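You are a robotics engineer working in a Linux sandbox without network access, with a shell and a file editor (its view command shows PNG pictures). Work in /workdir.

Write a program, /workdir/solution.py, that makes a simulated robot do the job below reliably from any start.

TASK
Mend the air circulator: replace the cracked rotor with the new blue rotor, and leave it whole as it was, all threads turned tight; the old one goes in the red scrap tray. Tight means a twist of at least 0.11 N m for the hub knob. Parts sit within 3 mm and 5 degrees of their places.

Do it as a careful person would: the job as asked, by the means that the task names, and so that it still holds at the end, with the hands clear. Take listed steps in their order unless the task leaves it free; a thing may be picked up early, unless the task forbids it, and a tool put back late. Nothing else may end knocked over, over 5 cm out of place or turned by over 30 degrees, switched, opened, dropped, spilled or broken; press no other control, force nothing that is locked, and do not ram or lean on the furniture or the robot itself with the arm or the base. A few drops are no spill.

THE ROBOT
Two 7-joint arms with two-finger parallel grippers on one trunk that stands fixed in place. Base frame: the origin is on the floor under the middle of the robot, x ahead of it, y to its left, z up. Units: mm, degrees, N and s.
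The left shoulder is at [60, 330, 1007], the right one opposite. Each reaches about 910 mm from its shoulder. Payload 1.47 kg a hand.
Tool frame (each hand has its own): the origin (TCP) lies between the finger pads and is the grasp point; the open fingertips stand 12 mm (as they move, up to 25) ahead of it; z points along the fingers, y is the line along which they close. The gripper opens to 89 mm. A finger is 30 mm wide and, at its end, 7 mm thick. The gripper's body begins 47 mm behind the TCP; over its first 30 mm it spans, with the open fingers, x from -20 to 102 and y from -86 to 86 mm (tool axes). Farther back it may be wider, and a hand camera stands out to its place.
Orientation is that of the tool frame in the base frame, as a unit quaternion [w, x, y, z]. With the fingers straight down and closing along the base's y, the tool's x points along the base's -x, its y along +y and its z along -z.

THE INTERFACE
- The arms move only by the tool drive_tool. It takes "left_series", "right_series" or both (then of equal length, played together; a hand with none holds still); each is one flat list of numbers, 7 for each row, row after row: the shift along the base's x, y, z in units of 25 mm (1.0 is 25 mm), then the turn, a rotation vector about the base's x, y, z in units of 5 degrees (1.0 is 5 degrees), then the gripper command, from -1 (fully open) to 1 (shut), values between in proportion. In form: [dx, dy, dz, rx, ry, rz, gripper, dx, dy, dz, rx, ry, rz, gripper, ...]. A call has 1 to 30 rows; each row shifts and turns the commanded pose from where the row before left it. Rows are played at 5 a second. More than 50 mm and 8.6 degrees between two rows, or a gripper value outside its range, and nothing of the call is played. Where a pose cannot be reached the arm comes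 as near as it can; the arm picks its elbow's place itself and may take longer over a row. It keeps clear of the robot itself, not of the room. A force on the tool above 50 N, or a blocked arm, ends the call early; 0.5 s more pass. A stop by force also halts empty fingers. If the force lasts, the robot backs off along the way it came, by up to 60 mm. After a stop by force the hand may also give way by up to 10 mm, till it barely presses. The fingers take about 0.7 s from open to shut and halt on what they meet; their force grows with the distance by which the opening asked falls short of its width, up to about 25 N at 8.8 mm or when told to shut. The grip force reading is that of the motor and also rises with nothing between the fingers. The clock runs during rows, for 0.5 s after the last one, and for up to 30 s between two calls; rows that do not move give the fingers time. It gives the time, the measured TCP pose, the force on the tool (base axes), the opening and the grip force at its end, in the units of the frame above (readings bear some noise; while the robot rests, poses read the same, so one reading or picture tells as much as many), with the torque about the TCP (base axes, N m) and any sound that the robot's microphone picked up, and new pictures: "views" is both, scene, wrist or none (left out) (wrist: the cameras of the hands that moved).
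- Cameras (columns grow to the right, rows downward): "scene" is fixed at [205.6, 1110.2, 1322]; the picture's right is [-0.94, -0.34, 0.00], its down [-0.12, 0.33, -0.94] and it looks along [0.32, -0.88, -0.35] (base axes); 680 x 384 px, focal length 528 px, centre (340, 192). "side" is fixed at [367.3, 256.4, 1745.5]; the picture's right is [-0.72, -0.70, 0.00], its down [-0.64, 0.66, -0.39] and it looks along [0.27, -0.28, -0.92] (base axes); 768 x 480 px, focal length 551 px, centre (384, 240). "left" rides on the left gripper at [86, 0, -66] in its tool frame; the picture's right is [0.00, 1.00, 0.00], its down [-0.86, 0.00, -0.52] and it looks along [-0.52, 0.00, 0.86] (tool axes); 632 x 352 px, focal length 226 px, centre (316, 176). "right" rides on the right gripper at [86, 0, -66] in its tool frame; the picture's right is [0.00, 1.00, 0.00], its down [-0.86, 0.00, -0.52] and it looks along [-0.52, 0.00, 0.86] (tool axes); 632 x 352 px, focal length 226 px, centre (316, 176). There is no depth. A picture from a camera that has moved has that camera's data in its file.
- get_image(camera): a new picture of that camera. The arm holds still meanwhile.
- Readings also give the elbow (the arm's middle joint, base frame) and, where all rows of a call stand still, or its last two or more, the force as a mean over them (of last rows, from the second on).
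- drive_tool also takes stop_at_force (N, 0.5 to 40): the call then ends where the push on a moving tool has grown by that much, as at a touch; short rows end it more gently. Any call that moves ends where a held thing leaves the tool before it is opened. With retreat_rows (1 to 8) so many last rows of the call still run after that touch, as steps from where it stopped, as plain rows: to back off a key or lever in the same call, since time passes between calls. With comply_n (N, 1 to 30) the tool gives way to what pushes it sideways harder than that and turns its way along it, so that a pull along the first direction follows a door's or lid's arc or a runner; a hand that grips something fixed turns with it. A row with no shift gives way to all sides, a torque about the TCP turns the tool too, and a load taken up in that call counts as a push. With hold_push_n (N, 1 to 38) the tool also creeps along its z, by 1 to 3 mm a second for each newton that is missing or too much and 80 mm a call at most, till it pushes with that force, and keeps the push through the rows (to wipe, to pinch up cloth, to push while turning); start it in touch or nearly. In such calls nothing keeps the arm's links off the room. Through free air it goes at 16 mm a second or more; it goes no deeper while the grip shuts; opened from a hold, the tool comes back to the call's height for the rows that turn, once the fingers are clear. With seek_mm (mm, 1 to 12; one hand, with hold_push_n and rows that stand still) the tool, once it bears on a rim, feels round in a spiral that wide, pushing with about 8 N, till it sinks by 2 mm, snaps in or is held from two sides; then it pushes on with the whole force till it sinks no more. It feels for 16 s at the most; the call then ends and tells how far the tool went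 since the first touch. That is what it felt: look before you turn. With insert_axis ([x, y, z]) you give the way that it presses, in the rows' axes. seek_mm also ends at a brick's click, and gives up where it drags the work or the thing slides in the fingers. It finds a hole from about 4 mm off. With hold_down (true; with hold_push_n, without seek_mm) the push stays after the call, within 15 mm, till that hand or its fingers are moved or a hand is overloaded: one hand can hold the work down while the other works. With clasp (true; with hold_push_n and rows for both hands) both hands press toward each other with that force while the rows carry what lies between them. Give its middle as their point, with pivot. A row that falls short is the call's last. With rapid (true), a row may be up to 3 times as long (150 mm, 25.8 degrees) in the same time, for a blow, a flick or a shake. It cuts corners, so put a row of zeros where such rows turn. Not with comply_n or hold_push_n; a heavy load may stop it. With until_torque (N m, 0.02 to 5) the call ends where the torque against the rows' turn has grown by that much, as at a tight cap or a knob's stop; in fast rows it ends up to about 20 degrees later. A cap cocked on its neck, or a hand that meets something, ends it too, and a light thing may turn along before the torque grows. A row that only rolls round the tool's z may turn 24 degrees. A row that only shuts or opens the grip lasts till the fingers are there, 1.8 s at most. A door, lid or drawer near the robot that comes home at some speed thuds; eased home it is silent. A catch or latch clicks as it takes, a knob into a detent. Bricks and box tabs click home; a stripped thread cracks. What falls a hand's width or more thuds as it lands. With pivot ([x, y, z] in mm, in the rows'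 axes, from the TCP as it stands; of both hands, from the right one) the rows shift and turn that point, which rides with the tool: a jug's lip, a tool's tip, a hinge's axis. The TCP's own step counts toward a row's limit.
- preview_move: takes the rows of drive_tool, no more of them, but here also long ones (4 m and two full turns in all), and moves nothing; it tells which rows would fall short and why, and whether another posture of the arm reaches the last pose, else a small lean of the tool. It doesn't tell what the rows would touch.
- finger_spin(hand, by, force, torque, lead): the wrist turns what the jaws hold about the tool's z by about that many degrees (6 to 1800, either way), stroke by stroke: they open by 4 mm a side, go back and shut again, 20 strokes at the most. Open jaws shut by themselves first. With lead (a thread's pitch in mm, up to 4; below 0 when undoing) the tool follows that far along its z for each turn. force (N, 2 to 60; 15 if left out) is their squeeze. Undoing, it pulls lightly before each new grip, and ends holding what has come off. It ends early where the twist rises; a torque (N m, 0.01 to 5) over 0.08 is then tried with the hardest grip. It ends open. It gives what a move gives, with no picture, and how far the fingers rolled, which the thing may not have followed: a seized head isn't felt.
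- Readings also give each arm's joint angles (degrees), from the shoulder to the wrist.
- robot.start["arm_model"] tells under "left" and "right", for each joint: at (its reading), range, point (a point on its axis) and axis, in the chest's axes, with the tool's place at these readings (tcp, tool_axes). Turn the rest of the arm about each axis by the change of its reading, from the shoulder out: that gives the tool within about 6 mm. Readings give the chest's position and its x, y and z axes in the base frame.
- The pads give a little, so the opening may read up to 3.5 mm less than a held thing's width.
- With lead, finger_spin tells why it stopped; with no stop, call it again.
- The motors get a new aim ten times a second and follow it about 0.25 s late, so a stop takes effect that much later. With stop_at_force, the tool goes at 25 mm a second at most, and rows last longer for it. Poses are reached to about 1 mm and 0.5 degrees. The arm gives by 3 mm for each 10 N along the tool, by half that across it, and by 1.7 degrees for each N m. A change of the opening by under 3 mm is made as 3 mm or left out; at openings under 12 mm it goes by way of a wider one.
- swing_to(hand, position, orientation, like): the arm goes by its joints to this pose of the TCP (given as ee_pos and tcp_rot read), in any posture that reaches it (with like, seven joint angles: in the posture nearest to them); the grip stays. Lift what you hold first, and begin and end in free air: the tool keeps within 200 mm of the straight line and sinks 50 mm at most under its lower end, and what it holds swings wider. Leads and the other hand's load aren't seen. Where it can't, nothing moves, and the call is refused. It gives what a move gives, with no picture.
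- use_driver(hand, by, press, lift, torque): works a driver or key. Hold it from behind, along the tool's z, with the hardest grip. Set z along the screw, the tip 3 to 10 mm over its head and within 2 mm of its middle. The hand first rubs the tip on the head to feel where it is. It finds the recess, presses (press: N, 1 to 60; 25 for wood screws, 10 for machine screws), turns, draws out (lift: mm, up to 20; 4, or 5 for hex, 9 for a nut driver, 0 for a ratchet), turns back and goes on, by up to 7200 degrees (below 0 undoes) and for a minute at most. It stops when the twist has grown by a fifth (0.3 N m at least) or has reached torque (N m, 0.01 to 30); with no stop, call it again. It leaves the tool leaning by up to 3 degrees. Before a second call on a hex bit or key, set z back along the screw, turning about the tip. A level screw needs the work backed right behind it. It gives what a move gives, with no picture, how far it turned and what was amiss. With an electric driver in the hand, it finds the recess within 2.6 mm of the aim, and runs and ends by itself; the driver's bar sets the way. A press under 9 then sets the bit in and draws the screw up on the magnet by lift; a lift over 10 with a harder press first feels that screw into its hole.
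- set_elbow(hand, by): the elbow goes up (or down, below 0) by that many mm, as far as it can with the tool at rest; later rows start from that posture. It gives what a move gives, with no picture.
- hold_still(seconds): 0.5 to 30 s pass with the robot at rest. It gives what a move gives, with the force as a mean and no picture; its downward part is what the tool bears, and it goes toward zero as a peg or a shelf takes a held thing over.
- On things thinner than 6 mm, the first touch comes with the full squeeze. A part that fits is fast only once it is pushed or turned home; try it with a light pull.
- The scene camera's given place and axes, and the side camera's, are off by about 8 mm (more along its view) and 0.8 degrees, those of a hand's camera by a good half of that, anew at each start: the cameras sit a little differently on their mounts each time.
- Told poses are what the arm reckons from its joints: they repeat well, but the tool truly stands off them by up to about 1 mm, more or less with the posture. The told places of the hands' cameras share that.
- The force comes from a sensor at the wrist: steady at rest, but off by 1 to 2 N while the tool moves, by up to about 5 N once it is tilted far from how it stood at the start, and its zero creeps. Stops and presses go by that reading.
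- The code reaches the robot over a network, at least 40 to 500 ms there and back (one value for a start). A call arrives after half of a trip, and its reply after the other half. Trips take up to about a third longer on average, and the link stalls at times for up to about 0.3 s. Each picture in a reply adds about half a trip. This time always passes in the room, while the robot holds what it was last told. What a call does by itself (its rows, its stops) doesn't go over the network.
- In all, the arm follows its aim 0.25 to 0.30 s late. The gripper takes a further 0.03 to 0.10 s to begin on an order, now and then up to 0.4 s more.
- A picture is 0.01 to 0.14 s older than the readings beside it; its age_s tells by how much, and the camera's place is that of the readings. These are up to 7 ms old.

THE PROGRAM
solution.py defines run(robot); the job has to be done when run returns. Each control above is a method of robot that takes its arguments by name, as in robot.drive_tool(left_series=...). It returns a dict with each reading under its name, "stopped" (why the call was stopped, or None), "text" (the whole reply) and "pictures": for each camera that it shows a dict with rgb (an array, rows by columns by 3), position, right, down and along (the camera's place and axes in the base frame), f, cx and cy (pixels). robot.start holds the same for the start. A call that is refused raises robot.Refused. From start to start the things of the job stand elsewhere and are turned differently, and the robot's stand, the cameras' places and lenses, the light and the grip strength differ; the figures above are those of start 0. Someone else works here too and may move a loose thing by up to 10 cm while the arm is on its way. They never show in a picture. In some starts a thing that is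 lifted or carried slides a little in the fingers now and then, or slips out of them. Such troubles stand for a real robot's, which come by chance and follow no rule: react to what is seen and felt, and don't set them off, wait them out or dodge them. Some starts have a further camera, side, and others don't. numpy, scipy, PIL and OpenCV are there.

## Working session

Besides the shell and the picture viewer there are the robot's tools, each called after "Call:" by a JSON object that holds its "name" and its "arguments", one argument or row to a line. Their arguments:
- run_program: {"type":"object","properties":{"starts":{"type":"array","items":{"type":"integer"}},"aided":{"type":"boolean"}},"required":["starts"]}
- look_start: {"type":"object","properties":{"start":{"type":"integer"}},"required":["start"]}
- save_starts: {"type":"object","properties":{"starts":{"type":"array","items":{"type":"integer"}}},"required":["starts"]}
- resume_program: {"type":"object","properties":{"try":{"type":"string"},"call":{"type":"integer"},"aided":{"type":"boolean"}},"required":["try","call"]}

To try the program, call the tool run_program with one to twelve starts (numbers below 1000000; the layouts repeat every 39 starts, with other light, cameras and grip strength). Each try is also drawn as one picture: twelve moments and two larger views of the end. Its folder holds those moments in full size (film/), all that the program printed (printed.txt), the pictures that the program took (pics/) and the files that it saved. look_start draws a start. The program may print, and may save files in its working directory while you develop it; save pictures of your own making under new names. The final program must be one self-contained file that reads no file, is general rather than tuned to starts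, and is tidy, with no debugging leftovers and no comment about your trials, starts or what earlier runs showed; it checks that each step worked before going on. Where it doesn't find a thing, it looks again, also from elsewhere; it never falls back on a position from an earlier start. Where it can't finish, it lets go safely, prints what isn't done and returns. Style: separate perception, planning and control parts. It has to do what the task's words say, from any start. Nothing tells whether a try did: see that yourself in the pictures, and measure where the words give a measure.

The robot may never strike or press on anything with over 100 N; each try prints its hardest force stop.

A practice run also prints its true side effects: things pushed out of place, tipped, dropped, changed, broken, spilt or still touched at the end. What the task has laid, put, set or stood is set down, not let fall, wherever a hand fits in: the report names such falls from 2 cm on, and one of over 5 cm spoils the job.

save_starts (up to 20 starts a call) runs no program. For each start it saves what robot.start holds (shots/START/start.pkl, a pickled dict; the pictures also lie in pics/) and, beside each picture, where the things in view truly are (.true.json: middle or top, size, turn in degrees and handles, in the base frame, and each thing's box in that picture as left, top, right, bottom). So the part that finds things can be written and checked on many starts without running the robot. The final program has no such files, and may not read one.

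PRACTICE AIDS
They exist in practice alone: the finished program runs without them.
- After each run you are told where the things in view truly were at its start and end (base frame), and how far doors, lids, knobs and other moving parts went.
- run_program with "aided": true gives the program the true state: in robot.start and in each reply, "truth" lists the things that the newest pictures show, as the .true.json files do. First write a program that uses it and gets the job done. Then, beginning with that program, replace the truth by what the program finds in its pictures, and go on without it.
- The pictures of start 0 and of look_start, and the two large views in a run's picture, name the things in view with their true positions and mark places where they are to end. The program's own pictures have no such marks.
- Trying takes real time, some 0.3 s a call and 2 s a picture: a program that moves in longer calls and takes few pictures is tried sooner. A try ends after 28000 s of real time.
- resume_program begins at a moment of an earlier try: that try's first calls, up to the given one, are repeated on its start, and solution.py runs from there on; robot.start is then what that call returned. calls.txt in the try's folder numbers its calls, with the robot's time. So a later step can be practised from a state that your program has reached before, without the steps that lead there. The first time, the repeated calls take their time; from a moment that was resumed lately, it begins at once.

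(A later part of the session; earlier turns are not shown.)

```bash
cd /workdir; cat dev/src/c_plan.py dev/src/d_ctrl.py
```

```text
# ======================================================================================
# Planning: reach
# ======================================================================================

SHOULDERS = {"left": vec(60, 330, 1007), "right": vec(60, -330, 1007)}
UPPER_ARM, FOREARM, FOREARM_BEND, WRIST_BACK, WRIST_ASIDE = 297.7, 351.2, 12.7, 247.0, 76.0
Posture = namedtuple("Posture", "stretch bend roll")


def posture(side, pose):
    """With the elbow up: the span from shoulder to wrist, and the wrist's bend and roll."""
    x, y, z = pose.axes.T
    to_hub = pose.p - WRIST_BACK * z - SHOULDERS[side]
    forearm = to_hub / norm(to_hub)
    for _ in range(5):
        aside = forearm - (forearm @ z) * z
        aside /= norm(aside) + 1e-9
        span = to_hub - WRIST_ASIDE * aside
        stretch = norm(span)
        along = span / stretch
        over = UP - along[2] * along
        cosine = (FOREARM ** 2 + stretch ** 2 - UPPER_ARM ** 2) / (2 * FOREARM * stretch)
        dip = np.arccos(np.clip(cosine, -1, 1)) + np.radians(FOREARM_BEND)
        forearm = np.cos(dip) * along - np.sin(dip) * over / (norm(over) + 1e-9)
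    bend = np.degrees(np.arccos(np.clip(forearm @ z, -1, 1)))
    if aside[:2] @ to_hub[:2] < 0 and bend < 90:
        bend = -bend
    return Posture(stretch, bend, angle_of([aside @ x, -aside @ y]))


def strain(side, pose):
    """0 for an easy pose, growing toward the arm's limits, infinite beyond them."""
    stretch, bend, roll = posture(side, pose)
    ends = np.array([pose.p, pose.p - WRIST_BACK * pose.axes[:, 2]])
    to_other = norm((ends - SHOULDERS[side] * [1, -1, 1])[:, :2]).min()
    shares = vec((stretch - 590) / 54, (300 - stretch) / 110, (45 - bend) / 30,
                 (bend - 115) / 35, (abs(roll) - 125) / 45, (300 - to_other) / 55)
    return np.inf if shares.max() > 1 else float((np.maximum(shares, 0) ** 2).sum())


def outward(side, point):
    return angle_of(point - SHOULDERS[side])


def unwound(side, pose):
    """The same pose, with its heading counted the way the wrist can turn to it."""
    ahead = outward(side, pose.p - WRIST_BACK * pose.axes[:, 2])
    return pose._replace(heading=wrap(pose.heading, ahead - posture(side, pose).roll))


# ======================================================================================
# Planning: where things are, and room for the hand
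# ======================================================================================

def shell(centre, profile, spacing=5.0):
    """Points on a round thing, from the (radius, height) pairs of its outline."""
    return np.vstack([ring(centre + z * UP, r, max(6, int(2 * np.pi * r / spacing)))
                      for r, z in profile])


def box_shell(half, heights, spacing=8.0):
    edge = np.arange(-half, half, spacing)
    side = np.array([(x, -half, z) for x in edge for z in heights])
    return np.vstack([side @ turned(90 * k).T for k in range(4)])


def lug_shells(heights):
    return [shell(lug, [(LUG_RADIUS, z) for z in heights] + [(6, heights[-1])], 3.0)
            for lug in LUGS]


SHELLS = {
    "motor": np.vstack([box_shell(62, [12], 4.0), shell(ORIGIN, [(4, SHAFT_TOP)]),
                        shell(ORIGIN, [(52, 25), (52, 45), (40, 60), (58, 76), (75, 81), (80, 91)], 8.0),
                        shell(ORIGIN, [(RIM_RADIUS, 101), (RIM_RADIUS, GUARD_SEAT)])]
                       + lug_shells([96, GUARD_SEAT])),
    "guard": np.vstack([shell(ORIGIN, [(RIM_RADIUS, RIM_HEIGHT), (84, 14), (82, 22), (80, 29),
                                       (70, 33), (55, 37), (40, 41), (BOSS_RADIUS, GUARD_HEIGHT),
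                                       (10, GUARD_HEIGHT)])] + lug_shells([RIM_HEIGHT])),
    "rotor": shell(ORIGIN, [(ROTOR_RADIUS, 4), (ROTOR_RADIUS, 18), (55, 18), (38, 18),
                            (HUB_RADIUS, HUB_HEIGHT), (8, HUB_HEIGHT)], 7.0),
    "knob": shell(ORIGIN, [(KNOB_RADIUS, 0), (KNOB_RADIUS, 11), (KNOB_RADIUS, KNOB_HEIGHT),
                           (5, KNOB_HEIGHT)]),
    "peg": shell(ORIGIN, [(SHANK_RADIUS, -PEG_SHANK), (PEG_RADIUS, 0), (PEG_RADIUS, 9),
                          (PEG_RADIUS, PEG_HEAD)], 4.0),
    "socket": shell(ORIGIN, [(SOCKET_RADIUS, 7), (SOCKET_RADIUS, SOCKET_HEIGHT)], 3.0),
    "tray": box_shell(TRAY_HALF, [16, TRAY_HEIGHT]),
}

# Where the parts sit on the circulator. The first lug is the one along its x.
SEATS = {"rotor": upright(ROTOR_SEAT * UP), "knob": upright(KNOB_SEAT * UP),
         "guard": upright(GUARD_SEAT * UP)}
LUG_SEATS = {peg: upright(lug + PEG_SEAT * UP, angle_of(lug)) for peg, lug in zip(PEGS, LUGS)}


class Bench:
    """Where everything is: parts fitted to the circulator, and things on the board."""

    def __init__(self, board, fan):
        self.board, self.fan = board, fan
        self.fitted = {"old rotor": SEATS["rotor"], "knob": SEATS["knob"], "guard": SEATS["guard"],
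                       **LUG_SEATS}
        self.loose = {}
        self.slack = set()    # fitted parts that are not fast yet
        self.astray = set()   # things that may not be where they should be

    def frames(self):
        return {"motor": self.fan, **self.loose,
                **{name: self.fan.carry(seat) for name, seat in self.fitted.items()}}

    def on_board(self, frame):
        """The frame stood upright on the board."""
        return upright(vec(*frame.p[:2], self.board.p[2]), frame.yaw)

    def remove(self, name):
        self.fitted.pop(name, None)
        self.loose.pop(name, None)
        self.slack.discard(name)

    def room(self, without=None, reserved=()):
        things = [(name, frame) for name, frame in self.frames().items() if name != without]
        return Room(self.board, things + list(reserved))

    def empty(self, seats):
        """Those of these seats that have no peg in them."""
        pegs = [frame.p for name, frame in self.frames().items() if name in PEGS]
        return [seat for seat in seats if all(norm(seat.p - peg) > 8 for peg in pegs)]

    def lugs(self):
        return [self.fan.carry(seat) for seat in LUG_SEATS.values()]

    def tray_floor(self):
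        return self.loose["tray"].carry(upright(TRAY_FLOOR * UP))

    def sockets(self):
        return [upright(frame.p + SOCKET_HEIGHT * UP) for name, frame in self.loose.items()
                if kind_of(name) == "socket"]


class Room:
    """What the hand has to keep clear of: things, the board, and the leaflet behind it."""

    def __init__(self, board, things):
        self.board = board
        self.points = np.vstack([frame.point(SHELLS[kind_of(name)]) for name, frame in things])
        self.top = self.points[:, 2].max()

    def gap(self, pose, opening):
        """The least gap round the hand beyond what it wants; below 0 it does not fit."""
        low, high, wanted = hand_boxes(opening)
        axes = pose.axes
        corners = pose.p + box_corners(low, high) @ axes.T
        x, _, z = np.moveaxis(self.board.local(corners), -1, 0)
        leaflet = (BOARD_HALF[0] + 25 - x) * 0.9 + z * 0.42
        gap = (np.minimum(z, leaflet).min(axis=1) - wanted).min()
        local = (self.points - pose.p) @ axes
        local = local[((local > low.min(0) - 30) & (local < high.max(0) + 30)).all(axis=1)]
        if len(local):
            outside = np.maximum(np.maximum(low[:, None] - local, local - high[:, None]), 0)
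            gap = min(gap, (norm(outside).min(axis=1) - wanted).min())
        return min(gap, 25.0)

    def gap_round(self, foot, radius, height=np.inf):
        """The least gap round an upright cylinder."""
        offset = self.points - foot
        aside = np.maximum(norm(offset[:, :2]) - radius, 0)
        over = np.maximum(np.maximum(-offset[:, 2], offset[:, 2] - height), 0)
        return np.hypot(aside, over).min()

    def cruising_height(self, depth=0.0):
        """How high the TCP passes over everything with a load that hangs this deep."""
        return self.top + 18 + max(depth, 32.0)


# ======================================================================================
# Planning: grips, and the ways to and from them
# ======================================================================================

class Way(namedtuple("Way", "cost grip free aside high")):
    """The poses that lead out from a grip: straight up till free, aside, and on high."""

    def shifted(self, by):
        return Way(self.cost, *(pose.shifted(by) for pose in self[1:]))


NO_WAY = Way(np.inf, None, None, None, None)
PITCHES = (0, 8, 14, 20)
PEG_PITCHES = np.array([0, -10, 10, -17, 15, 20, -24, -30, -36, -42])
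LYING_PITCH = 60.0


def cheapest(ways):
    return min(ways, key=lambda way: way.cost, default=NO_WAY)


def bounds(name, frame):
    """The foot, radius and height of an upright cylinder round a part."""
    points = frame.point(SHELLS[kind_of(name)])
    middle = frame.point(PARTS[kind_of(name)].height / 2 * UP)
    low = min(points[:, 2].min(), frame.p[2])
    return vec(*middle[:2], low), norm((points - middle)[:, :2]).max(), points[:, 2].max() - low


def way_out(side, room, name, frame, grip, rise, limit=np.inf):
    """The best way out for a hand that holds, at `grip`, a part that is at `frame`."""
    grip, opening = unwound(side, grip), PARTS[kind_of(name)].opening
    effort = strain(side, grip)
    if effort >= limit:
        return NO_WAY
    free = grip.raised(rise)
    snug = min(room.gap(grip.toward(free, share), opening) for share in np.linspace(0, 1, 2 + int(rise / 30)))
    if snug < 0:
        return NO_WAY
    foot, radius, height = bounds(name, frame)
    best = NO_WAY._replace(cost=limit)
    for back, up in ((0, 30), (25, 45), (45, 35), (65, 25)):
        aside = free.shifted(up * UP - back * np.sign(grip.pitch or -1) * bearing(grip.heading))
        high = aside.at_height(max(room.cruising_height(grip.p[2] - foot[2]), aside.p[2]))
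        cost = max(effort, strain(side, aside), strain(side, high)) + back / 100
        cost += max(0, 1 - snug / 2) ** 2
        if cost >= best.cost:
            continue
        path = [free.toward(aside, share) for share in (0.5, 1)]
        path += [aside.toward(high, share) for share in np.linspace(0, 1, 7)[1:-1]]
        gap = min(min(room.gap(pose, opening),
                      room.gap_round(foot + pose.p - grip.p, radius, height) - 5) for pose in path)
        cost += max(0, 1 - gap / 8) ** 2
        if gap >= 0 and cost < best.cost:
            best = Way(cost, grip, free, aside, high)
    return best if best.grip else NO_WAY


def best_way(side, room, name, places, rise):
    """The best way among (frame of the part, grip) pairs; an easy wrist counts a little."""
    best = NO_WAY
    for frame, grip in sorted(places, key=lambda place: abs(posture(side, place[1]).roll)):
        extra = abs(posture(side, grip).roll) / 900
        way = way_out(side, room, name, frame, grip, rise, best.cost - extra)
        best = cheapest([best, way._replace(cost=way.cost + extra)])
    return best


def rise_from(room, name, frame):
    """How far a part must go straight up till it is free, and the fingers are over it."""
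    part = PARTS[kind_of(name)]
    if name in PEGS:
        return PEG_SHANK + 6
    beside = room.points[norm((room.points - frame.p)[:, :2]) < part.radius + 5, 2]
    return max(part.height - part.tips + 7, beside.max(initial=0) - frame.p[2] + 8)


def grip_on(name, frame, heading, pitch):
    """The pose that holds a part that stands upright. Leaning fingers take it nearer to
    their low corner, and so much higher that this corner stays clear."""
    part, pose = PARTS[kind_of(name)], Pose(frame.p, heading, pitch)
    lean = np.sin(np.radians(pitch))
    up, ahead = (6.2, 7.0) if name in PEGS else (12.0, 18.0)
    tips = (part.tips + up * abs(lean)) * UP + ahead * lean * bearing(heading)
    return pose.shifted(tips - fingertip(part.width) * pose.axes[:, 2])


def headings_at(room, name, frame):
    """The headings that suit a grip on a part, or on a peg in its seat."""
    if name == "guard":   # the camera between two lugs, so that it sees both
        return frame.yaw + vec(60, 180, 300)
    if name in PEGS and frame.p[2] > room.board.p[2] + ROTOR_SEAT:   # along the lug
        return frame.yaw + vec(0, -6, 6, 180, 174, 186)
    return np.arange(0.0, 360, 15)


def way_to_grip(side, room, name, frame, pitch):
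    """The best way to grip an upright part with this pitch."""
    places = [(frame, grip_on(name, frame, heading, pitch))
              for heading in headings_at(room, name, frame)]
    return best_way(side, room, name, places, rise_from(room, name, frame))


def holding(held, frame):
    """The pose in which a part that sits in the hand at `held` stands upright at `frame`."""
    axis = held.axes[:, 2]
    pose = Pose(ORIGIN, 0.0, angle_of([-axis[2], axis[0]]))
    pose = pose._replace(heading=frame.yaw - pose.frame.carry(held).yaw)
    return pose._replace(p=frame.p - pose.axes @ held.p)


def way_to_put(side, room, name, held, frame, period):
    """The best way to put a held part at `frame`, turned by any multiple of `period`;
    without a period, by any angle."""
    if period:
        yaws = frame.yaw + np.arange(0, 360, period)
    else:
        yaws = headings_at(room, name, frame) - holding(held, upright(frame.p)).heading
    places = [(upright(frame.p, yaw), holding(held, upright(frame.p, yaw))) for yaw in yaws]
    return best_way(side, room, name, places, rise_from(room, name, frame))


# ======================================================================================
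# Planning: who carries a part, and where it waits
# ======================================================================================

Carry = namedtuple("Carry", "cost side pitch")
DETOUR = 2.6   # from this cost on, a part is better put down and taken anew on its way


def pitches_for(name):
    """The pitches with which a part can be fitted: the knob is spun about the tool's axis."""
    return (0,) if name == "knob" else PITCHES


def plan_carry(room, name, source, target, sides, pitches=PITCHES):
    """The arm and pitch with which a part goes best from one place to another."""
    best = Carry(np.inf, None, None)
    for side, pitch in itertools.product(sides, pitches):
        cost = (pitch / 25) ** 2
        for frame in (target, source):
            if cost < best.cost:
                cost += way_to_grip(side, room, name, frame, pitch).cost
        if cost < best.cost:
            best = Carry(cost, side, pitch)
    return best


def free_spots(room, name, near, yaws):
    """Frames on the board with room for a part, each with a cost: the nearer and the
    roomier, the lower."""
    discs, footing = [(ORIGIN, PARTS[kind_of(name)].radius)], (50.0, 50.0)
    if name == "guard":
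        discs = [(ORIGIN, RIM_RADIUS)] + [(lug, LUG_RADIUS) for lug in LUGS]
        footing = (RIM_RADIUS + 4, 65.0)
    half = np.subtract(BOARD_HALF, footing)
    spots = room.board.point(list(itertools.product(np.linspace(-half[0], half[0], 11),
                                                    np.linspace(-half[1], half[1], 49), [0])))
    plan, found = cKDTree(room.points[:, :2]), []
    for yaw in yaws:
        gaps = np.min([plan.query((spots + turned(yaw) @ middle)[:, :2])[0] - radius
                       for middle, radius in discs], axis=0)
        costs = norm(spots - near) / 400 + np.maximum(1 - gaps / 45, 0) ** 2 + abs(yaw - yaws[0]) / 200
        found += [(cost, upright(spot, yaw)) for cost, spot in zip(costs[gaps > 10], spots[gaps > 10])]
    return sorted(found, key=lambda pair: pair[0])


def plan_spot(room, name, frame, sides, pitches=PITCHES, getting_there=lambda spot: 0.0):
    """A free spot for the part at `frame` to stand, from which each of these arms can take
    it again; or None. `getting_there` tells what it costs to bring the part to a spot."""
    def effort(side, spot):
        raised = upright(spot.p + 80 * UP)
        return min(pitch / 30 + strain(side, grip_on(name, raised, outward(side, spot.p), pitch))
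                   for pitch in pitches)

    yaws = frame.yaw + (vec(0, -30, 30, 60) if name == "guard" else vec(0))
    spots = [(cost + sum(effort(side, spot) for side in sides), spot)
             for cost, spot in free_spots(room, name, frame.p, yaws)[:600]]
    best, least = None, np.inf
    for cost, spot in sorted(spots, key=lambda pair: pair[0])[:60]:
        for side in sides:
            if cost + 0.2 < least:
                cost += plan_carry(room, name, spot, spot, [side], pitches).cost / 2
        if cost + 0.2 < least:
            cost += getting_there(spot)
        if cost + 0.2 < least:
            best, least = spot, cost
    return best


def peg_costs(side, room, peg, frame):
    """What it costs to hold a peg at `frame` with each pitch, counted as it would be with
    the peg upright."""
    if frame.tilt > 45:
        return np.where(PEG_PITCHES == LYING_PITCH - 90, way_to_raise(side, room, peg, frame).cost, np.inf)
    return np.array([way_to_grip(side, room, peg, frame, pitch).cost + abs(pitch) / 120
                     for pitch in PEG_PITCHES])


def match_pegs(sources, targets):
    """Share the targets out among the sources, both given by their peg costs. Gives the
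    index pairs that can do without a detour, the hardest first."""
    if not targets:
        return []
    costs = (np.array(sources)[:, None] + np.array(targets)).min(axis=2)
    pairs = zip(*linear_sum_assignment(np.minimum(costs, DETOUR)))
    return sorted((pair for pair in pairs if costs[pair] < DETOUR), key=lambda pair: -costs[pair])


# ======================================================================================
# Planning: parts that lie on their sides
# ======================================================================================

def lying_grip(name, frame, heading, pitch):
    """The pose that holds a lying part, with the fingers just off the board."""
    part, pose = PARTS[kind_of(name)], Pose(frame.point(9.3 * UP), heading, pitch)
    tips = (2.2 + 15 * abs(np.sin(np.radians(pitch))) - part.radius) * UP
    return pose.shifted(tips - fingertip(part.width) * pose.axes[:, 2])


def way_to_raise(side, room, name, frame):
    """The way to grip a lying part from behind, so that the hand can stand it up."""
    return way_out(side, room, name, frame, lying_grip(name, frame, foot_heading(frame), LYING_PITCH), 26)


def way_to_shift(side, room, name, frame):
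    """The way to grip a lying part from above, so that it can be laid elsewhere."""
    places = [(frame, lying_grip(name, frame, foot_heading(frame) + turn, pitch))
              for turn in (0, 180) for pitch in (0, 15, -15, 30, -30, 45)]
    return cheapest(way._replace(cost=way.cost + abs(way.grip.pitch) / 60)
                    for way in (way_out(side, room, name, *place, 26) for place in places) if way.grip)


def plan_bed(room, name, held, near, side):
    """A free spot where this arm can lay a held part and raise it again; or None."""
    best, least = None, 5.0
    for cost, spot in free_spots(room, name, near, [0])[:400:3]:
        for turn in (-110, -80, -50, 50, 80, 110) if cost < least - 0.3 else ():
            bed = lying(name, spot.p, outward(side, spot.p) + turn)
            way = way_to_raise(side, room, name, bed)
            total = cost + way.cost
            if total < least:
                total += strain(side, way.high._replace(pitch=10)) + way_to_lay(side, room, name, held, bed).cost
            if total < least:
                best, least = bed, total
    return best


def way_to_lay(side, room, name, held, bed):
    """The way to lay a held part on its bed, as flat as the hand can tip it."""
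    stand = holding(held, upright(ORIGIN)).pitch
    if abs(stand) > 44:   # it lies across the fingers already
        poses = [Pose(ORIGIN, foot_heading(bed) + 90 + 90 * np.sign(stand), stand - 90 * np.sign(stand))]
    else:
        poses = [Pose(ORIGIN, foot_heading(bed), min(stand + 90, LYING_PITCH))]
    places = []
    for pose in poses:
        frame = pose.frame.carry(held)
        fingers = pose.frame.point([(x, 0, fingertip(PARTS[kind_of(name)].width)) for x in (-15, 15)])
        low = min(frame.point(SHELLS[kind_of(name)])[:, 2].min(), fingers[:, 2].min() - 2)
        shift = vec(*(bed.p - frame.p)[:2], room.board.p[2] - low)
        places.append((frame._replace(p=frame.p + shift), pose.shifted(shift)))
    return best_way(side, room, name, places, 26)


# ======================================================================================
# Planning: travel, and where to look from
# ======================================================================================

def way_across(side, start, end):
    """The poses between two high ones. The hand turns on the way or at one of the ends, as
    is easiest; if it leans far, it may come upright meanwhile."""
    def worst(path):
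        path = [start, *path, end]
        return max(0.7, *(strain(side, a.toward(b, share))
                          for a, b in zip(path, path[1:]) for share in (0.25, 0.5, 0.75, 1)))

    starts, ends = ([unwound(side, pose._replace(pitch=pitch))
                     for pitch in ((10, 35, pose.pitch) if pose.pitch > 40 else [pose.pitch])]
                    for pose in (start, end))
    return min(([a, via, b] for a in starts for b in ends
                for via in (a.toward(b, 0.5), b._replace(p=a.p), a._replace(p=b.p))), key=worst)


PARKING = {"left": Pose(vec(380, 480, 1110), 0, 25), "right": Pose(vec(380, -450, 1110), 0, 25)}


def view_pose(side, room, target, distance, turn, pitch):
    """A pose whose camera sees `target` from about this far, above the fingers in the
    picture. `turn` is the heading, counted from the way out from the shoulder."""
    ahead = outward(side, target)
    best, least = None, np.inf
    for back, nearer, less in itertools.product((0, 30, 60, 100), (0, 35, 70, 105, -40, -80),
                                                (1, 0.85, 0.7)):
        cost = back / 100 + abs(nearer) / 120 + (1 - less) * 2
        if cost >= least:
            continue
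        pose = Pose(target, ahead + turn * less, pitch)
        sight = Pose(target, pose.heading, pitch - CAMERA_LEAN + 6).axes[:, 2]
        pose = pose.shifted(-(distance + back) * sight - pose.axes @ CAMERA_AT
                            - nearer * bearing(ahead))
        cost += strain(side, pose)
        above = pose.at_height(max(pose.p[2], room.cruising_height()))
        if cost < least and strain(side, above) < np.inf and all(
                room.gap(pose.toward(above, share), OPEN) > 15 for share in (0, 0.33, 0.67)):
            best, least = unwound(side, pose), cost
    return best


# ======================================================================================
# Control: one arm
# ======================================================================================

ELBOW_UP = [0, 0, 0, 100, 0, 80, 0]


class Arm:
    """Moves one hand to poses, and keeps its latest readings."""

    def __init__(self, robot, side):
        self.robot, self.side = robot, side
        self.camera = Camera()
        self.reply = robot.start
        self.opening = self.width
        self.load = None   # the part that it carries
        self.held = None   # that part's frame in the hand
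        self.way = None    # the way by which it came down to a grip
        self.heard = ""    # the sounds of its calls
        self.adopt()

    def reading(self, name):
        return np.array(self.reply[f"{self.side}_{name}"], float)

    @property
    def frame(self):
        w, x, y, z = self.reading("tcp_rot")
        return Frame(self.reading("ee_pos"), Rotation.from_quat([x, y, z, w]).as_matrix())

    @property
    def width(self):
        return float(self.reading("width"))

    def adopt(self):
        """Take the measured pose as the commanded one."""
        self.aim = self.frame
        self.pose = unwound(self.side, Pose.nearest(self.aim))

    def call(self, name, **arguments):
        try:
            self.reply = getattr(self.robot, name)(**arguments)
        except self.robot.Refused as refusal:
            raise Trouble(f"{name} was refused: {refusal}") from refusal
        self.heard += "".join(line for line in self.reply["text"].splitlines() if line.startswith("heard"))
        return self.reply["stopped"] or ""

    def look(self):
        picture = self.robot.get_image(camera=self.side)["pictures"][self.side]
        return View(picture, self.camera, self.frame, self.width)

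    def swing(self, pose):
        x, y, z, w = Rotation.from_matrix(pose.axes).as_quat()
        stopped = self.call("swing_to", hand=self.side, position=pose.p.tolist(),
                            orientation=[w, x, y, z], like=ELBOW_UP)
        self.adopt()
        if stopped:
            raise Trouble(stopped)

    def rows_through(self, poses, pace):
        """The rows that lead through these poses; the last becomes the commanded pose."""
        rows = []
        for pose in poses:
            pose = unwound(self.side, pose)
            if norm(pose.p - self.aim.p) < 0.05 and pose[1:] == self.pose[1:]:
                continue
            turn = np.hypot(pose.heading - self.pose.heading, pose.pitch - self.pose.pitch)
            count = int(np.ceil(max(norm(pose.p - self.aim.p) / pace, turn / 8, 1)))
            start = self.aim
            slack = rotation_vector(start.axes @ self.pose.axes.T)
            for share in np.arange(1, count + 1) / count:
                axes = rotation(slack * (1 - share)) @ self.pose.toward(pose, share).axes
                step = Frame(start.p + share * (pose.p - start.p), axes)
                rows.append([*(step.p - self.aim.p) / 25,
                             *rotation_vector(step.axes @ self.aim.axes.T) / 5])
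                self.aim = step
            self.pose = pose
        return rows

    def drive(self, poses=(), opening=None, rest=0, pace=35.0, **options):
        """Go through poses, then rest for some rows. Tells whether a touch ended it."""
        if opening is not None:
            self.opening = opening
        grip = float(np.clip(1 - 2 * self.opening / OPEN, -1, 1))
        rows = self.rows_through(poses, pace) + [[0.0] * 6] * rest
        for first in range(0, len(rows), 30):
            series = [float(x) for row in rows[first:first + 30] for x in (*row, grip)]
            stopped = self.call("drive_tool", **{f"{self.side}_series": series}, **options)
            if stopped:
                break
        if stopped or "comply_n" in options or "hold_push_n" in options:
            self.adopt()
        if "left the tool" in stopped:
            raise Slipped(f"the {self.side} hand lost what it held")
        if stopped and "as much as was asked" not in stopped and "seek_mm" not in options:
            raise Trouble(stopped)
        return bool(stopped)

    def move(self, *poses, opening=None, within=2.0):
        """Go through free air, and make up for what the arm is off at the end."""
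        self.drive(poses, opening, rest=2)
        for _ in range(2):
            if norm(self.frame.p - self.aim.p) > within:
                self.aim = self.frame
                self.drive(poses[-1:], rest=2)
        off = self.frame.p - self.aim.p
        if norm(off) > 4:
            self.adopt()
            raise Trouble(f"the {self.side} arm does not get to its pose")
        self.aim = self.aim._replace(p=self.aim.p + 0.3 * off)

    def lower(self, pose, force=4.0):
        """Go to a pose by feel, slowly toward the end. Tells whether it touched on the way."""
        rest = norm(pose.p - self.pose.p)
        marks = [*np.arange(rest - 5, 14, -5), *np.arange(min(rest, 14) - 1.75, 0, -1.75), 0]
        return self.drive([pose.toward(self.pose, mark / max(rest, 1e-6)) for mark in marks],
                          stop_at_force=force)

    def press(self, force, **options):
        """Push straight down with this force."""
        self.drive(rest=8, hold_push_n=force, insert_axis=[0, 0, -1], **options)

    def press_home(self, force):
        """Press, yielding sideways, and ease off again."""
        self.press(force, comply_n=2)
        if force > 10:
            self.drive(rest=4, hold_push_n=2, insert_axis=[0, 0, -1])

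    def shut(self):
        self.drive(opening=0.0, rest=2)
        self.adopt()

    def open(self, opening):
        self.drive(opening=opening, rest=2)

    def spin(self, by, **options):
        """Turn the held knob along its thread. Tells why that ended."""
        stopped = self.call("finger_spin", hand=self.side, by=by, force=25,
                            lead=float(np.copysign(THREAD_PITCH, by)), **options)
        self.adopt()
        self.opening = 0.0 if self.width < PARTS["knob"].width + 3 else self.width
        return stopped or self.reply["text"]

    def back_out(self):
        """Leave by the way it came."""
        if self.way:
            poses = [self.pose.at_height(self.way.free.p[2]), self.way.aside, self.way.high]
            poses = [pose._replace(heading=self.pose.heading, pitch=self.pose.pitch)
                     for pose in poses if pose.p[2] > self.pose.p[2] + 1]
            self.drive(poses, pace=20.0)
            self.way = None

    def travel(self, room, *poses, opening=None):
        """Go over the top of everything to the first pose, and on through the others."""
        self.back_out()
        depth = self.frame.p[2] - bounds(self.load, self.frame.carry(self.held))[0][2] if self.load else 0
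        level = room.cruising_height(depth)
        start, end = (pose.at_height(max(pose.p[2], level)) for pose in (self.pose, poses[0]))
        self.move(start, *way_across(self.side, start, end), end, *poses, opening=opening)
```

```bash
cd /workdir; cat dev/src/e_skill.py
```

```text
# ======================================================================================
# Control: finding, taking and putting things
# ======================================================================================

SURVEY = [("right", Pose(vec(430, -250, 1130), 0, 35)), ("left", Pose(vec(380, 380, 1130), 0, 35)),
          ("right", Pose(vec(430, -50, 1130), 0, 35))]
SURVEY_SHIFTS = (vec(0, 0, 0), vec(-60, -70, 0), vec(50, 40, -30))
ROUND_ABOUT = ((0, 28), (75, 10), (145, 5), (-75, 10), (-145, 5))   # turns and pitches


def best_of(fits, share=0.33):
    """The frame of the best sound fit; or None."""
    fits = [found for found in fits if sound(found, share)]
    return max(fits, key=lambda found: found.share * found.count).frame if fits else None


class Hands:
    """Both arms at the bench. One works at a time, the other waits out of its way."""

    def __init__(self, robot):
        self.arms = {side: Arm(robot, side) for side in SHOULDERS}
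        self.bench = None
        self.survey_shifts = itertools.cycle(SURVEY_SHIFTS)

    # ---------------------------------------------------------------- getting started

    def survey(self):
        """Find the board and what stands on it. Gives the side of the arm that reaches the
        circulator best; its camera is calibrated."""
        shift, far_views = next(self.survey_shifts), []
        for side, pose in SURVEY:
            self.arms[side].swing(pose.shifted(shift))
            far_views.append(self.arms[side].look())
        board = find_board(far_views)
        if not board:
            raise Trouble("the job board is not in sight")
        for view in far_views:
            view.balance(board)
        board = fit(far_views[-1], PIECES["board"], board, 15, vec(20, 20, 20, 0.02, 0.02, 5)).frame
        bench = Bench(board, None)
        bench.fan = best_of((found for view in far_views
                             for found in find_fan(view, bench.fitted, board, 0)), 0.2)
        if not bench.fan:
            raise Trouble("the circulator is not in sight")
        self.bench, guard = bench, bench.frames()["guard"]
        side = plan_carry(bench.room("guard"), "guard", guard, guard, SHOULDERS).side
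        if not side:
            raise Trouble("the circulator is out of reach")
        arm = self.use(side)
        own = [view for view in far_views if view.camera is arm.camera]
        self.calibrate_at_fan(arm, own)
        for name in ("new rotor", "tray"):
            frames = (best_of(found for view in views for found in find_loose(view, name, bench.board, 0))
                      for views in (own, far_views))
            frame = next(filter(None, frames), None)
            if frame:
                bench.loose[name] = bench.on_board(frame)
            else:
                bench.astray.add(name)
        return side

    def views_round(self, arm, target, distance):
        room = self.bench.room()
        for turn, pitch in ROUND_ABOUT:
            pose = view_pose(arm.side, room, target, distance, turn, pitch)
            if pose:
                arm.travel(room, pose, opening=OPEN)
                yield arm.look()

    def calibrate_at_fan(self, arm, far_views):
        """Calibrate a camera on the circulator, and with it place the board and its sockets."""
        bench = self.bench
        views = list(self.views_round(arm, bench.fan.point(SHAFT_TOP * UP), 230))
        others = list(far_views)
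        row = find_sockets(views + others, bench.board)
        if not row:   # the circulator may hide them: look from the board's near edge
            edge = bench.board.point((30 - BOARD_HALF[0], bench.board.local(bench.fan.p)[1], 0))
            others += self.views_round(arm, edge, 300)
            row = find_sockets(views + others, bench.board)
        things = [(fan_pieces(bench.fitted), bench.fan)] + ([(PIECES["sockets"], row)] if row else [])
        sightings = [(view, index) for index in range(len(things)) for view in views + others]
        frames, shares = calibrate(arm.camera, sightings, things, 15)
        if len(views) < 3 or np.median(shares[:len(views)]) < 0.35:
            raise Trouble("the pictures of the circulator do not agree")
        arm.camera.calibrated = True
        bench.fan = upright(frames[0].p, frames[0].yaw)
        bench.board = bench.board._replace(p=vec(*bench.board.p[:2], bench.fan.p[2]))
        bench.board = bench.on_board(fit(far_views[-1], PIECES["board"], bench.board, 15).frame)
        for name, step in (("right socket", -1), ("middle socket", 0), ("left socket", 1)) if row else ():
            bench.loose[name] = bench.on_board(frames[1].carry(upright(vec(0, SOCKET_SPACING * step, 0))))

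    def calibrate_at(self, arm, name):
        frame = self.bench.frames()[name]
        views = list(self.views_round(arm, frame.point(25 * UP), 190))
        frames, shares = calibrate(arm.camera, [(view, 0) for view in views], [(pieces_of(name), frame)], 0.3)
        if len(views) < 3 or np.median(shares) < 0.35:
            arm.camera.mount = np.zeros(6)
            self.bench.astray.add(name)
            raise Trouble(f"the pictures of the {name} do not agree")
        arm.camera.calibrated = True
        if name in self.bench.loose:
            self.bench.loose[name] = frames[0]

    def use(self, side):
        """The arm on this side, with the other one parked."""
        for arm in self.arms.values():
            if arm.side != side:
                self.park(arm)
        return self.arms[side]

    def park(self, arm):
        if norm(arm.pose.p - PARKING[arm.side].p) > 20:
            arm.travel(self.bench.room(), PARKING[arm.side])

    # ---------------------------------------------------------------- seeing

    def see(self, view, name, reach=5.0):
        """Correct where a thing is from a picture; it has to be about where it was."""
        bench = self.bench
        if name in bench.fitted or name == "motor":
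            found = fit(view, fan_pieces(bench.fitted), bench.fan, reach)
            if not sound(found):
                bench.astray.add("motor")
                raise Trouble("the circulator is not where it was")
            bench.fan = bench.on_board(found.frame)
            if name in ("motor", "guard") + PEGS:
                return bench.frames()[name]
            reach = 2.5
        frame = bench.frames()[name]
        in_socket = name in PEGS and frame.tilt < 45
        found = fit(view, pieces_of(name)[:1 if in_socket else None], frame, 2.0 if in_socket else reach)
        if in_socket:   # the socket stays put, and the grip tells if the peg has gone
            return frame._replace(p=vec(*(frame.p + found.frame.p)[:2] / 2, frame.p[2])) if sound(found) else frame
        if not sound(found):
            bench.astray.add(name)
            raise Trouble(f"the {name} is not where it was")
        seen = Frame(vec(*found.frame.p[:2], frame.p[2]), found.frame.axes)
        if name in bench.loose:
            bench.loose[name] = seen
        return seen

    def see_held(self, arm):
        """Look how the load sits in the hand. Gives the picture, with the load left out."""
        view = arm.look()
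        found = fit_held(view, arm.load, arm.held)
        if sound(found, 0.33 if PARTS[kind_of(arm.load)].period else 0.5):
            arm.held = view.tool.relate(found.frame)
        view.cover(view.tool.carry(arm.held).point(SHELLS[kind_of(arm.load)]))
        return view

    def lookouts(self, near, first_distance=260):
        """Pictures from above `near`, then over the whole board and from all round."""
        board = self.bench.board
        targets = [(near, first_distance, 0, 28)]
        targets += [(board.point((0, y, 0)), 380, 0, 30) for y in (-260, 0, 260)]
        targets += [(target, 280, turn, 0) for target in (near, self.bench.fan.p) for turn in (80, -80, 150, -150)]
        for target, distance, turn, pitch in targets:
            sides = sorted(self.arms, key=lambda side: norm(target - SHOULDERS[side])
                           + 250 * (not self.arms[side].camera.calibrated))
            for side in sides:
                room = self.bench.room()
                pose = None if self.arms[side].load else view_pose(side, room, target, distance, turn, pitch)
                if pose:
                    arm = self.use(side)
                    arm.travel(room, pose, opening=OPEN)
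                    yield arm.look()
                    break

    def search(self, name):
        """Look for a thing that has gone astray."""
        bench = self.bench
        last = bench.frames().get(name, bench.board)
        others = [frame.p for other, frame in bench.frames().items()
                  if other != name and kind_of(other) == kind_of(name) == "peg"]
        for view in self.lookouts(last.p):
            if name == "motor":
                frame = best_of(find_fan(view, bench.fitted, bench.board, last.yaw))
                bench.fan = bench.on_board(frame or bench.fan)
            elif name in bench.fitted:
                frame = best_of([fit(view, pieces_of(name), last)])
            else:
                frame = best_of(found for found in find_loose(view, name, bench.board, last.yaw)
                                if all(norm(found.frame.p - other) > 15 for other in others))
                if frame:
                    bench.loose[name] = frame
            if frame:
                bench.astray.remove(name)
                return
        raise Trouble(f"the {name} is nowhere to be seen")

    def recover(self):
        """After a trouble: note what a hand has lost, and take the hands out of the work."""
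        for arm in self.arms.values():
            if arm.load and arm.width < PARTS[kind_of(arm.load)].width / 2:
                self.bench.loose[arm.load] = self.bench.on_board(arm.frame.carry(arm.held))
                self.bench.astray.add(arm.load)
                arm.load = None
            if not arm.load and arm.opening == 0:
                arm.open(max(arm.width + 12, 30))
            arm.back_out()

    # ---------------------------------------------------------------- taking

    def carrier(self, name):
        return next((arm for arm in self.arms.values() if arm.load == name), None)

    def grasp(self, arm, name, way):
        """Come down this way, look once more, and shut the fingers on a part."""
        if not way.grip:
            raise Trouble(f"the {arm.side} hand cannot get at the {name}")
        part, room, planned = PARTS[kind_of(name)], self.bench.room(), self.bench.frames()[name]
        over = 26 if planned.tilt > 45 else part.height - part.tips + 7
        arm.travel(room, way.high, way.aside, opening=part.opening)
        arm.way = way
        if arm.drive([way.free, way.grip.raised(over)], pace=5.0, stop_at_force=8):
            self.bench.astray.add(name)
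            raise Trouble(f"something is in the way of the hand at the {name}")
        seen = self.see(arm.look(), name, 8)
        arm.way = way = way.shifted(seen.p - planned.p)
        arm.move(way.grip.raised(over))
        if arm.drive([way.grip], pace=4.0, stop_at_force=5):
            self.bench.astray.add(name)
            raise Trouble(f"the fingers have come down on something at the {name}")
        before = arm.frame
        arm.shut()
        if abs(arm.width - part.width) > 3:
            self.bench.astray.add(name)
            raise Trouble(f"the fingers have not got the {name}")
        held = before.relate(seen)
        arm.held = held._replace(p=held.p - vec(0, held.point(part.height / 2 * UP)[1], 0))

    def lift(self, arm, name):
        """Draw the gripped part straight up till it is free."""
        start, stuck = arm.pose, False
        try:
            stuck = arm.drive([start.at_height(arm.way.free.p[2])], pace=5.0, stop_at_force=16)
        finally:
            if not stuck:
                self.bench.remove(name)
                arm.load = name
        if stuck:
            arm.lower(start)
            raise Trouble(f"the {name} does not come free")

    def take(self, name, side, pitch):
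        """Take up a part so that, with the part upright, the hand has this pitch."""
        arm = self.use(side)
        if not arm.camera.calibrated:
            self.calibrate_at(arm, name)
        room, frame = self.bench.room(name), self.bench.frames()[name]
        self.grasp(arm, name, way_to_raise(side, room, name, frame) if frame.tilt > 45
                   else way_to_grip(side, room, name, frame, pitch))
        self.lift(arm, name)
        return arm

    # ---------------------------------------------------------------- putting

    def arrive(self, arm, way):
        """Bring the load down this way, as far as `aside`."""
        if not way.grip:
            raise Trouble(f"the {arm.side} hand cannot get the {arm.load} to its place")
        self.use(arm.side).travel(self.bench.room(), way.high, way.aside)
        arm.way = way

    def let_go(self, arm, name, place, fitted=False):
        """Open the hand on a part that is at `place`, or fitted at that seat."""
        (self.bench.fitted if fitted else self.bench.loose)[name] = place
        arm.load = None
        arm.open(PARTS[kind_of(name)].opening)
        arm.move(arm.pose.raised(26))

    def set_down(self, arm, spot):
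        """Stand the load on the board or in the tray."""
        bench, name = self.bench, arm.load
        way = way_to_put(arm.side, bench.room(), name, arm.held, spot, 360 if name == "guard" else None)
        self.arrive(arm, way)
        yaw = way.grip.frame.carry(arm.held).yaw
        view = self.see_held(arm)
        if spot.p[2] > bench.board.p[2] + TRAY_FLOOR / 2:
            self.see(view, "tray", 12)
            spot = bench.tray_floor()
        spot = upright(spot.p, yaw)
        pose = self.hover(arm, spot)
        if not arm.lower(pose.raised(-8), 3.0) or arm.pose.p[2] > pose.p[2] + 8:
            bench.astray |= {"new rotor", "old rotor", "guard", "knob"} & set(bench.loose)
            raise Trouble(f"the {name} does not come to stand")
        self.let_go(arm, name, spot)
        self.see(arm.look(), name)

    def lay_down(self, arm, bed):
        """Lay the load on its side, and look where it has come to rest."""
        name = arm.load
        way = way_to_lay(arm.side, self.bench.room(), name, arm.held, bed)
        self.arrive(arm, way)
        arm.move(way.free)
        if not arm.lower(way.grip.raised(-8), 3.0):
            raise Trouble(f"the {name} does not come down on the board")
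        self.bench.astray.add(name)
        self.let_go(arm, name, bed)
        self.search(name)

    def hover(self, arm, target):
        """Bring the load straight over `target`. Gives the pose that has it there."""
        pose = holding(arm.held, target)
        arm.way = way = arm.way.shifted(pose.p - arm.way.grip.p)
        arm.move(pose.shifted(way.free.p - way.grip.p))
        return pose

    def line_up(self, arm, seat, period):
        """Bring the load over a seat on the circulator. Gives the pose that seats it."""
        bench, name = self.bench, arm.load
        way = way_to_put(arm.side, bench.room(), name, arm.held, bench.fan.carry(seat), period)
        self.arrive(arm, way)
        turn = way.grip.frame.carry(arm.held).yaw - bench.fan.yaw
        view = self.see_held(arm)
        if name != "guard":   # the guard hides the motor
            self.see(view, "motor")
        return self.hover(arm, upright(bench.fan.carry(seat).p, bench.fan.yaw + turn))

    def insert(self, arm, pose, entry, force=8.0):
        """Feed the load into or onto its seat, which it meets `entry` mm above `pose`.
        Gives how many mm short of it the load is left."""
        def short():
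            return arm.frame.p[2] - pose.p[2]

        arm.move(pose.raised(min(entry + 5, arm.pose.p[2] - pose.p[2])), within=1.0)
        touched = arm.drive([pose.raised(-4)], pace=2.0, stop_at_force=4)
        if touched and short() > entry - 2:
            arm.press(8, seek_mm=4)
        if short() < entry - 2 and (touched and short() > 1.0 or force > 10):
            arm.press_home(force)
        return short()

    def stand_in_socket(self, arm, socket):
        name, room = arm.load, self.bench.room()
        way = way_to_put(arm.side, room, name, arm.held, socket, None)
        self.arrive(arm, way)
        yaw = way.grip.frame.carry(arm.held).yaw
        found = fit(self.see_held(arm), PIECES["socket"], upright(socket.p - SOCKET_HEIGHT * UP), 4)
        socket = upright(vec(*(found.frame if sound(found, 0.5) else socket).p[:2], socket.p[2]), yaw)
        if self.insert(arm, self.hover(arm, socket), PEG_SHANK) > 6:
            raise Trouble(f"the {name} does not go into the socket")
        self.let_go(arm, name, socket)
```

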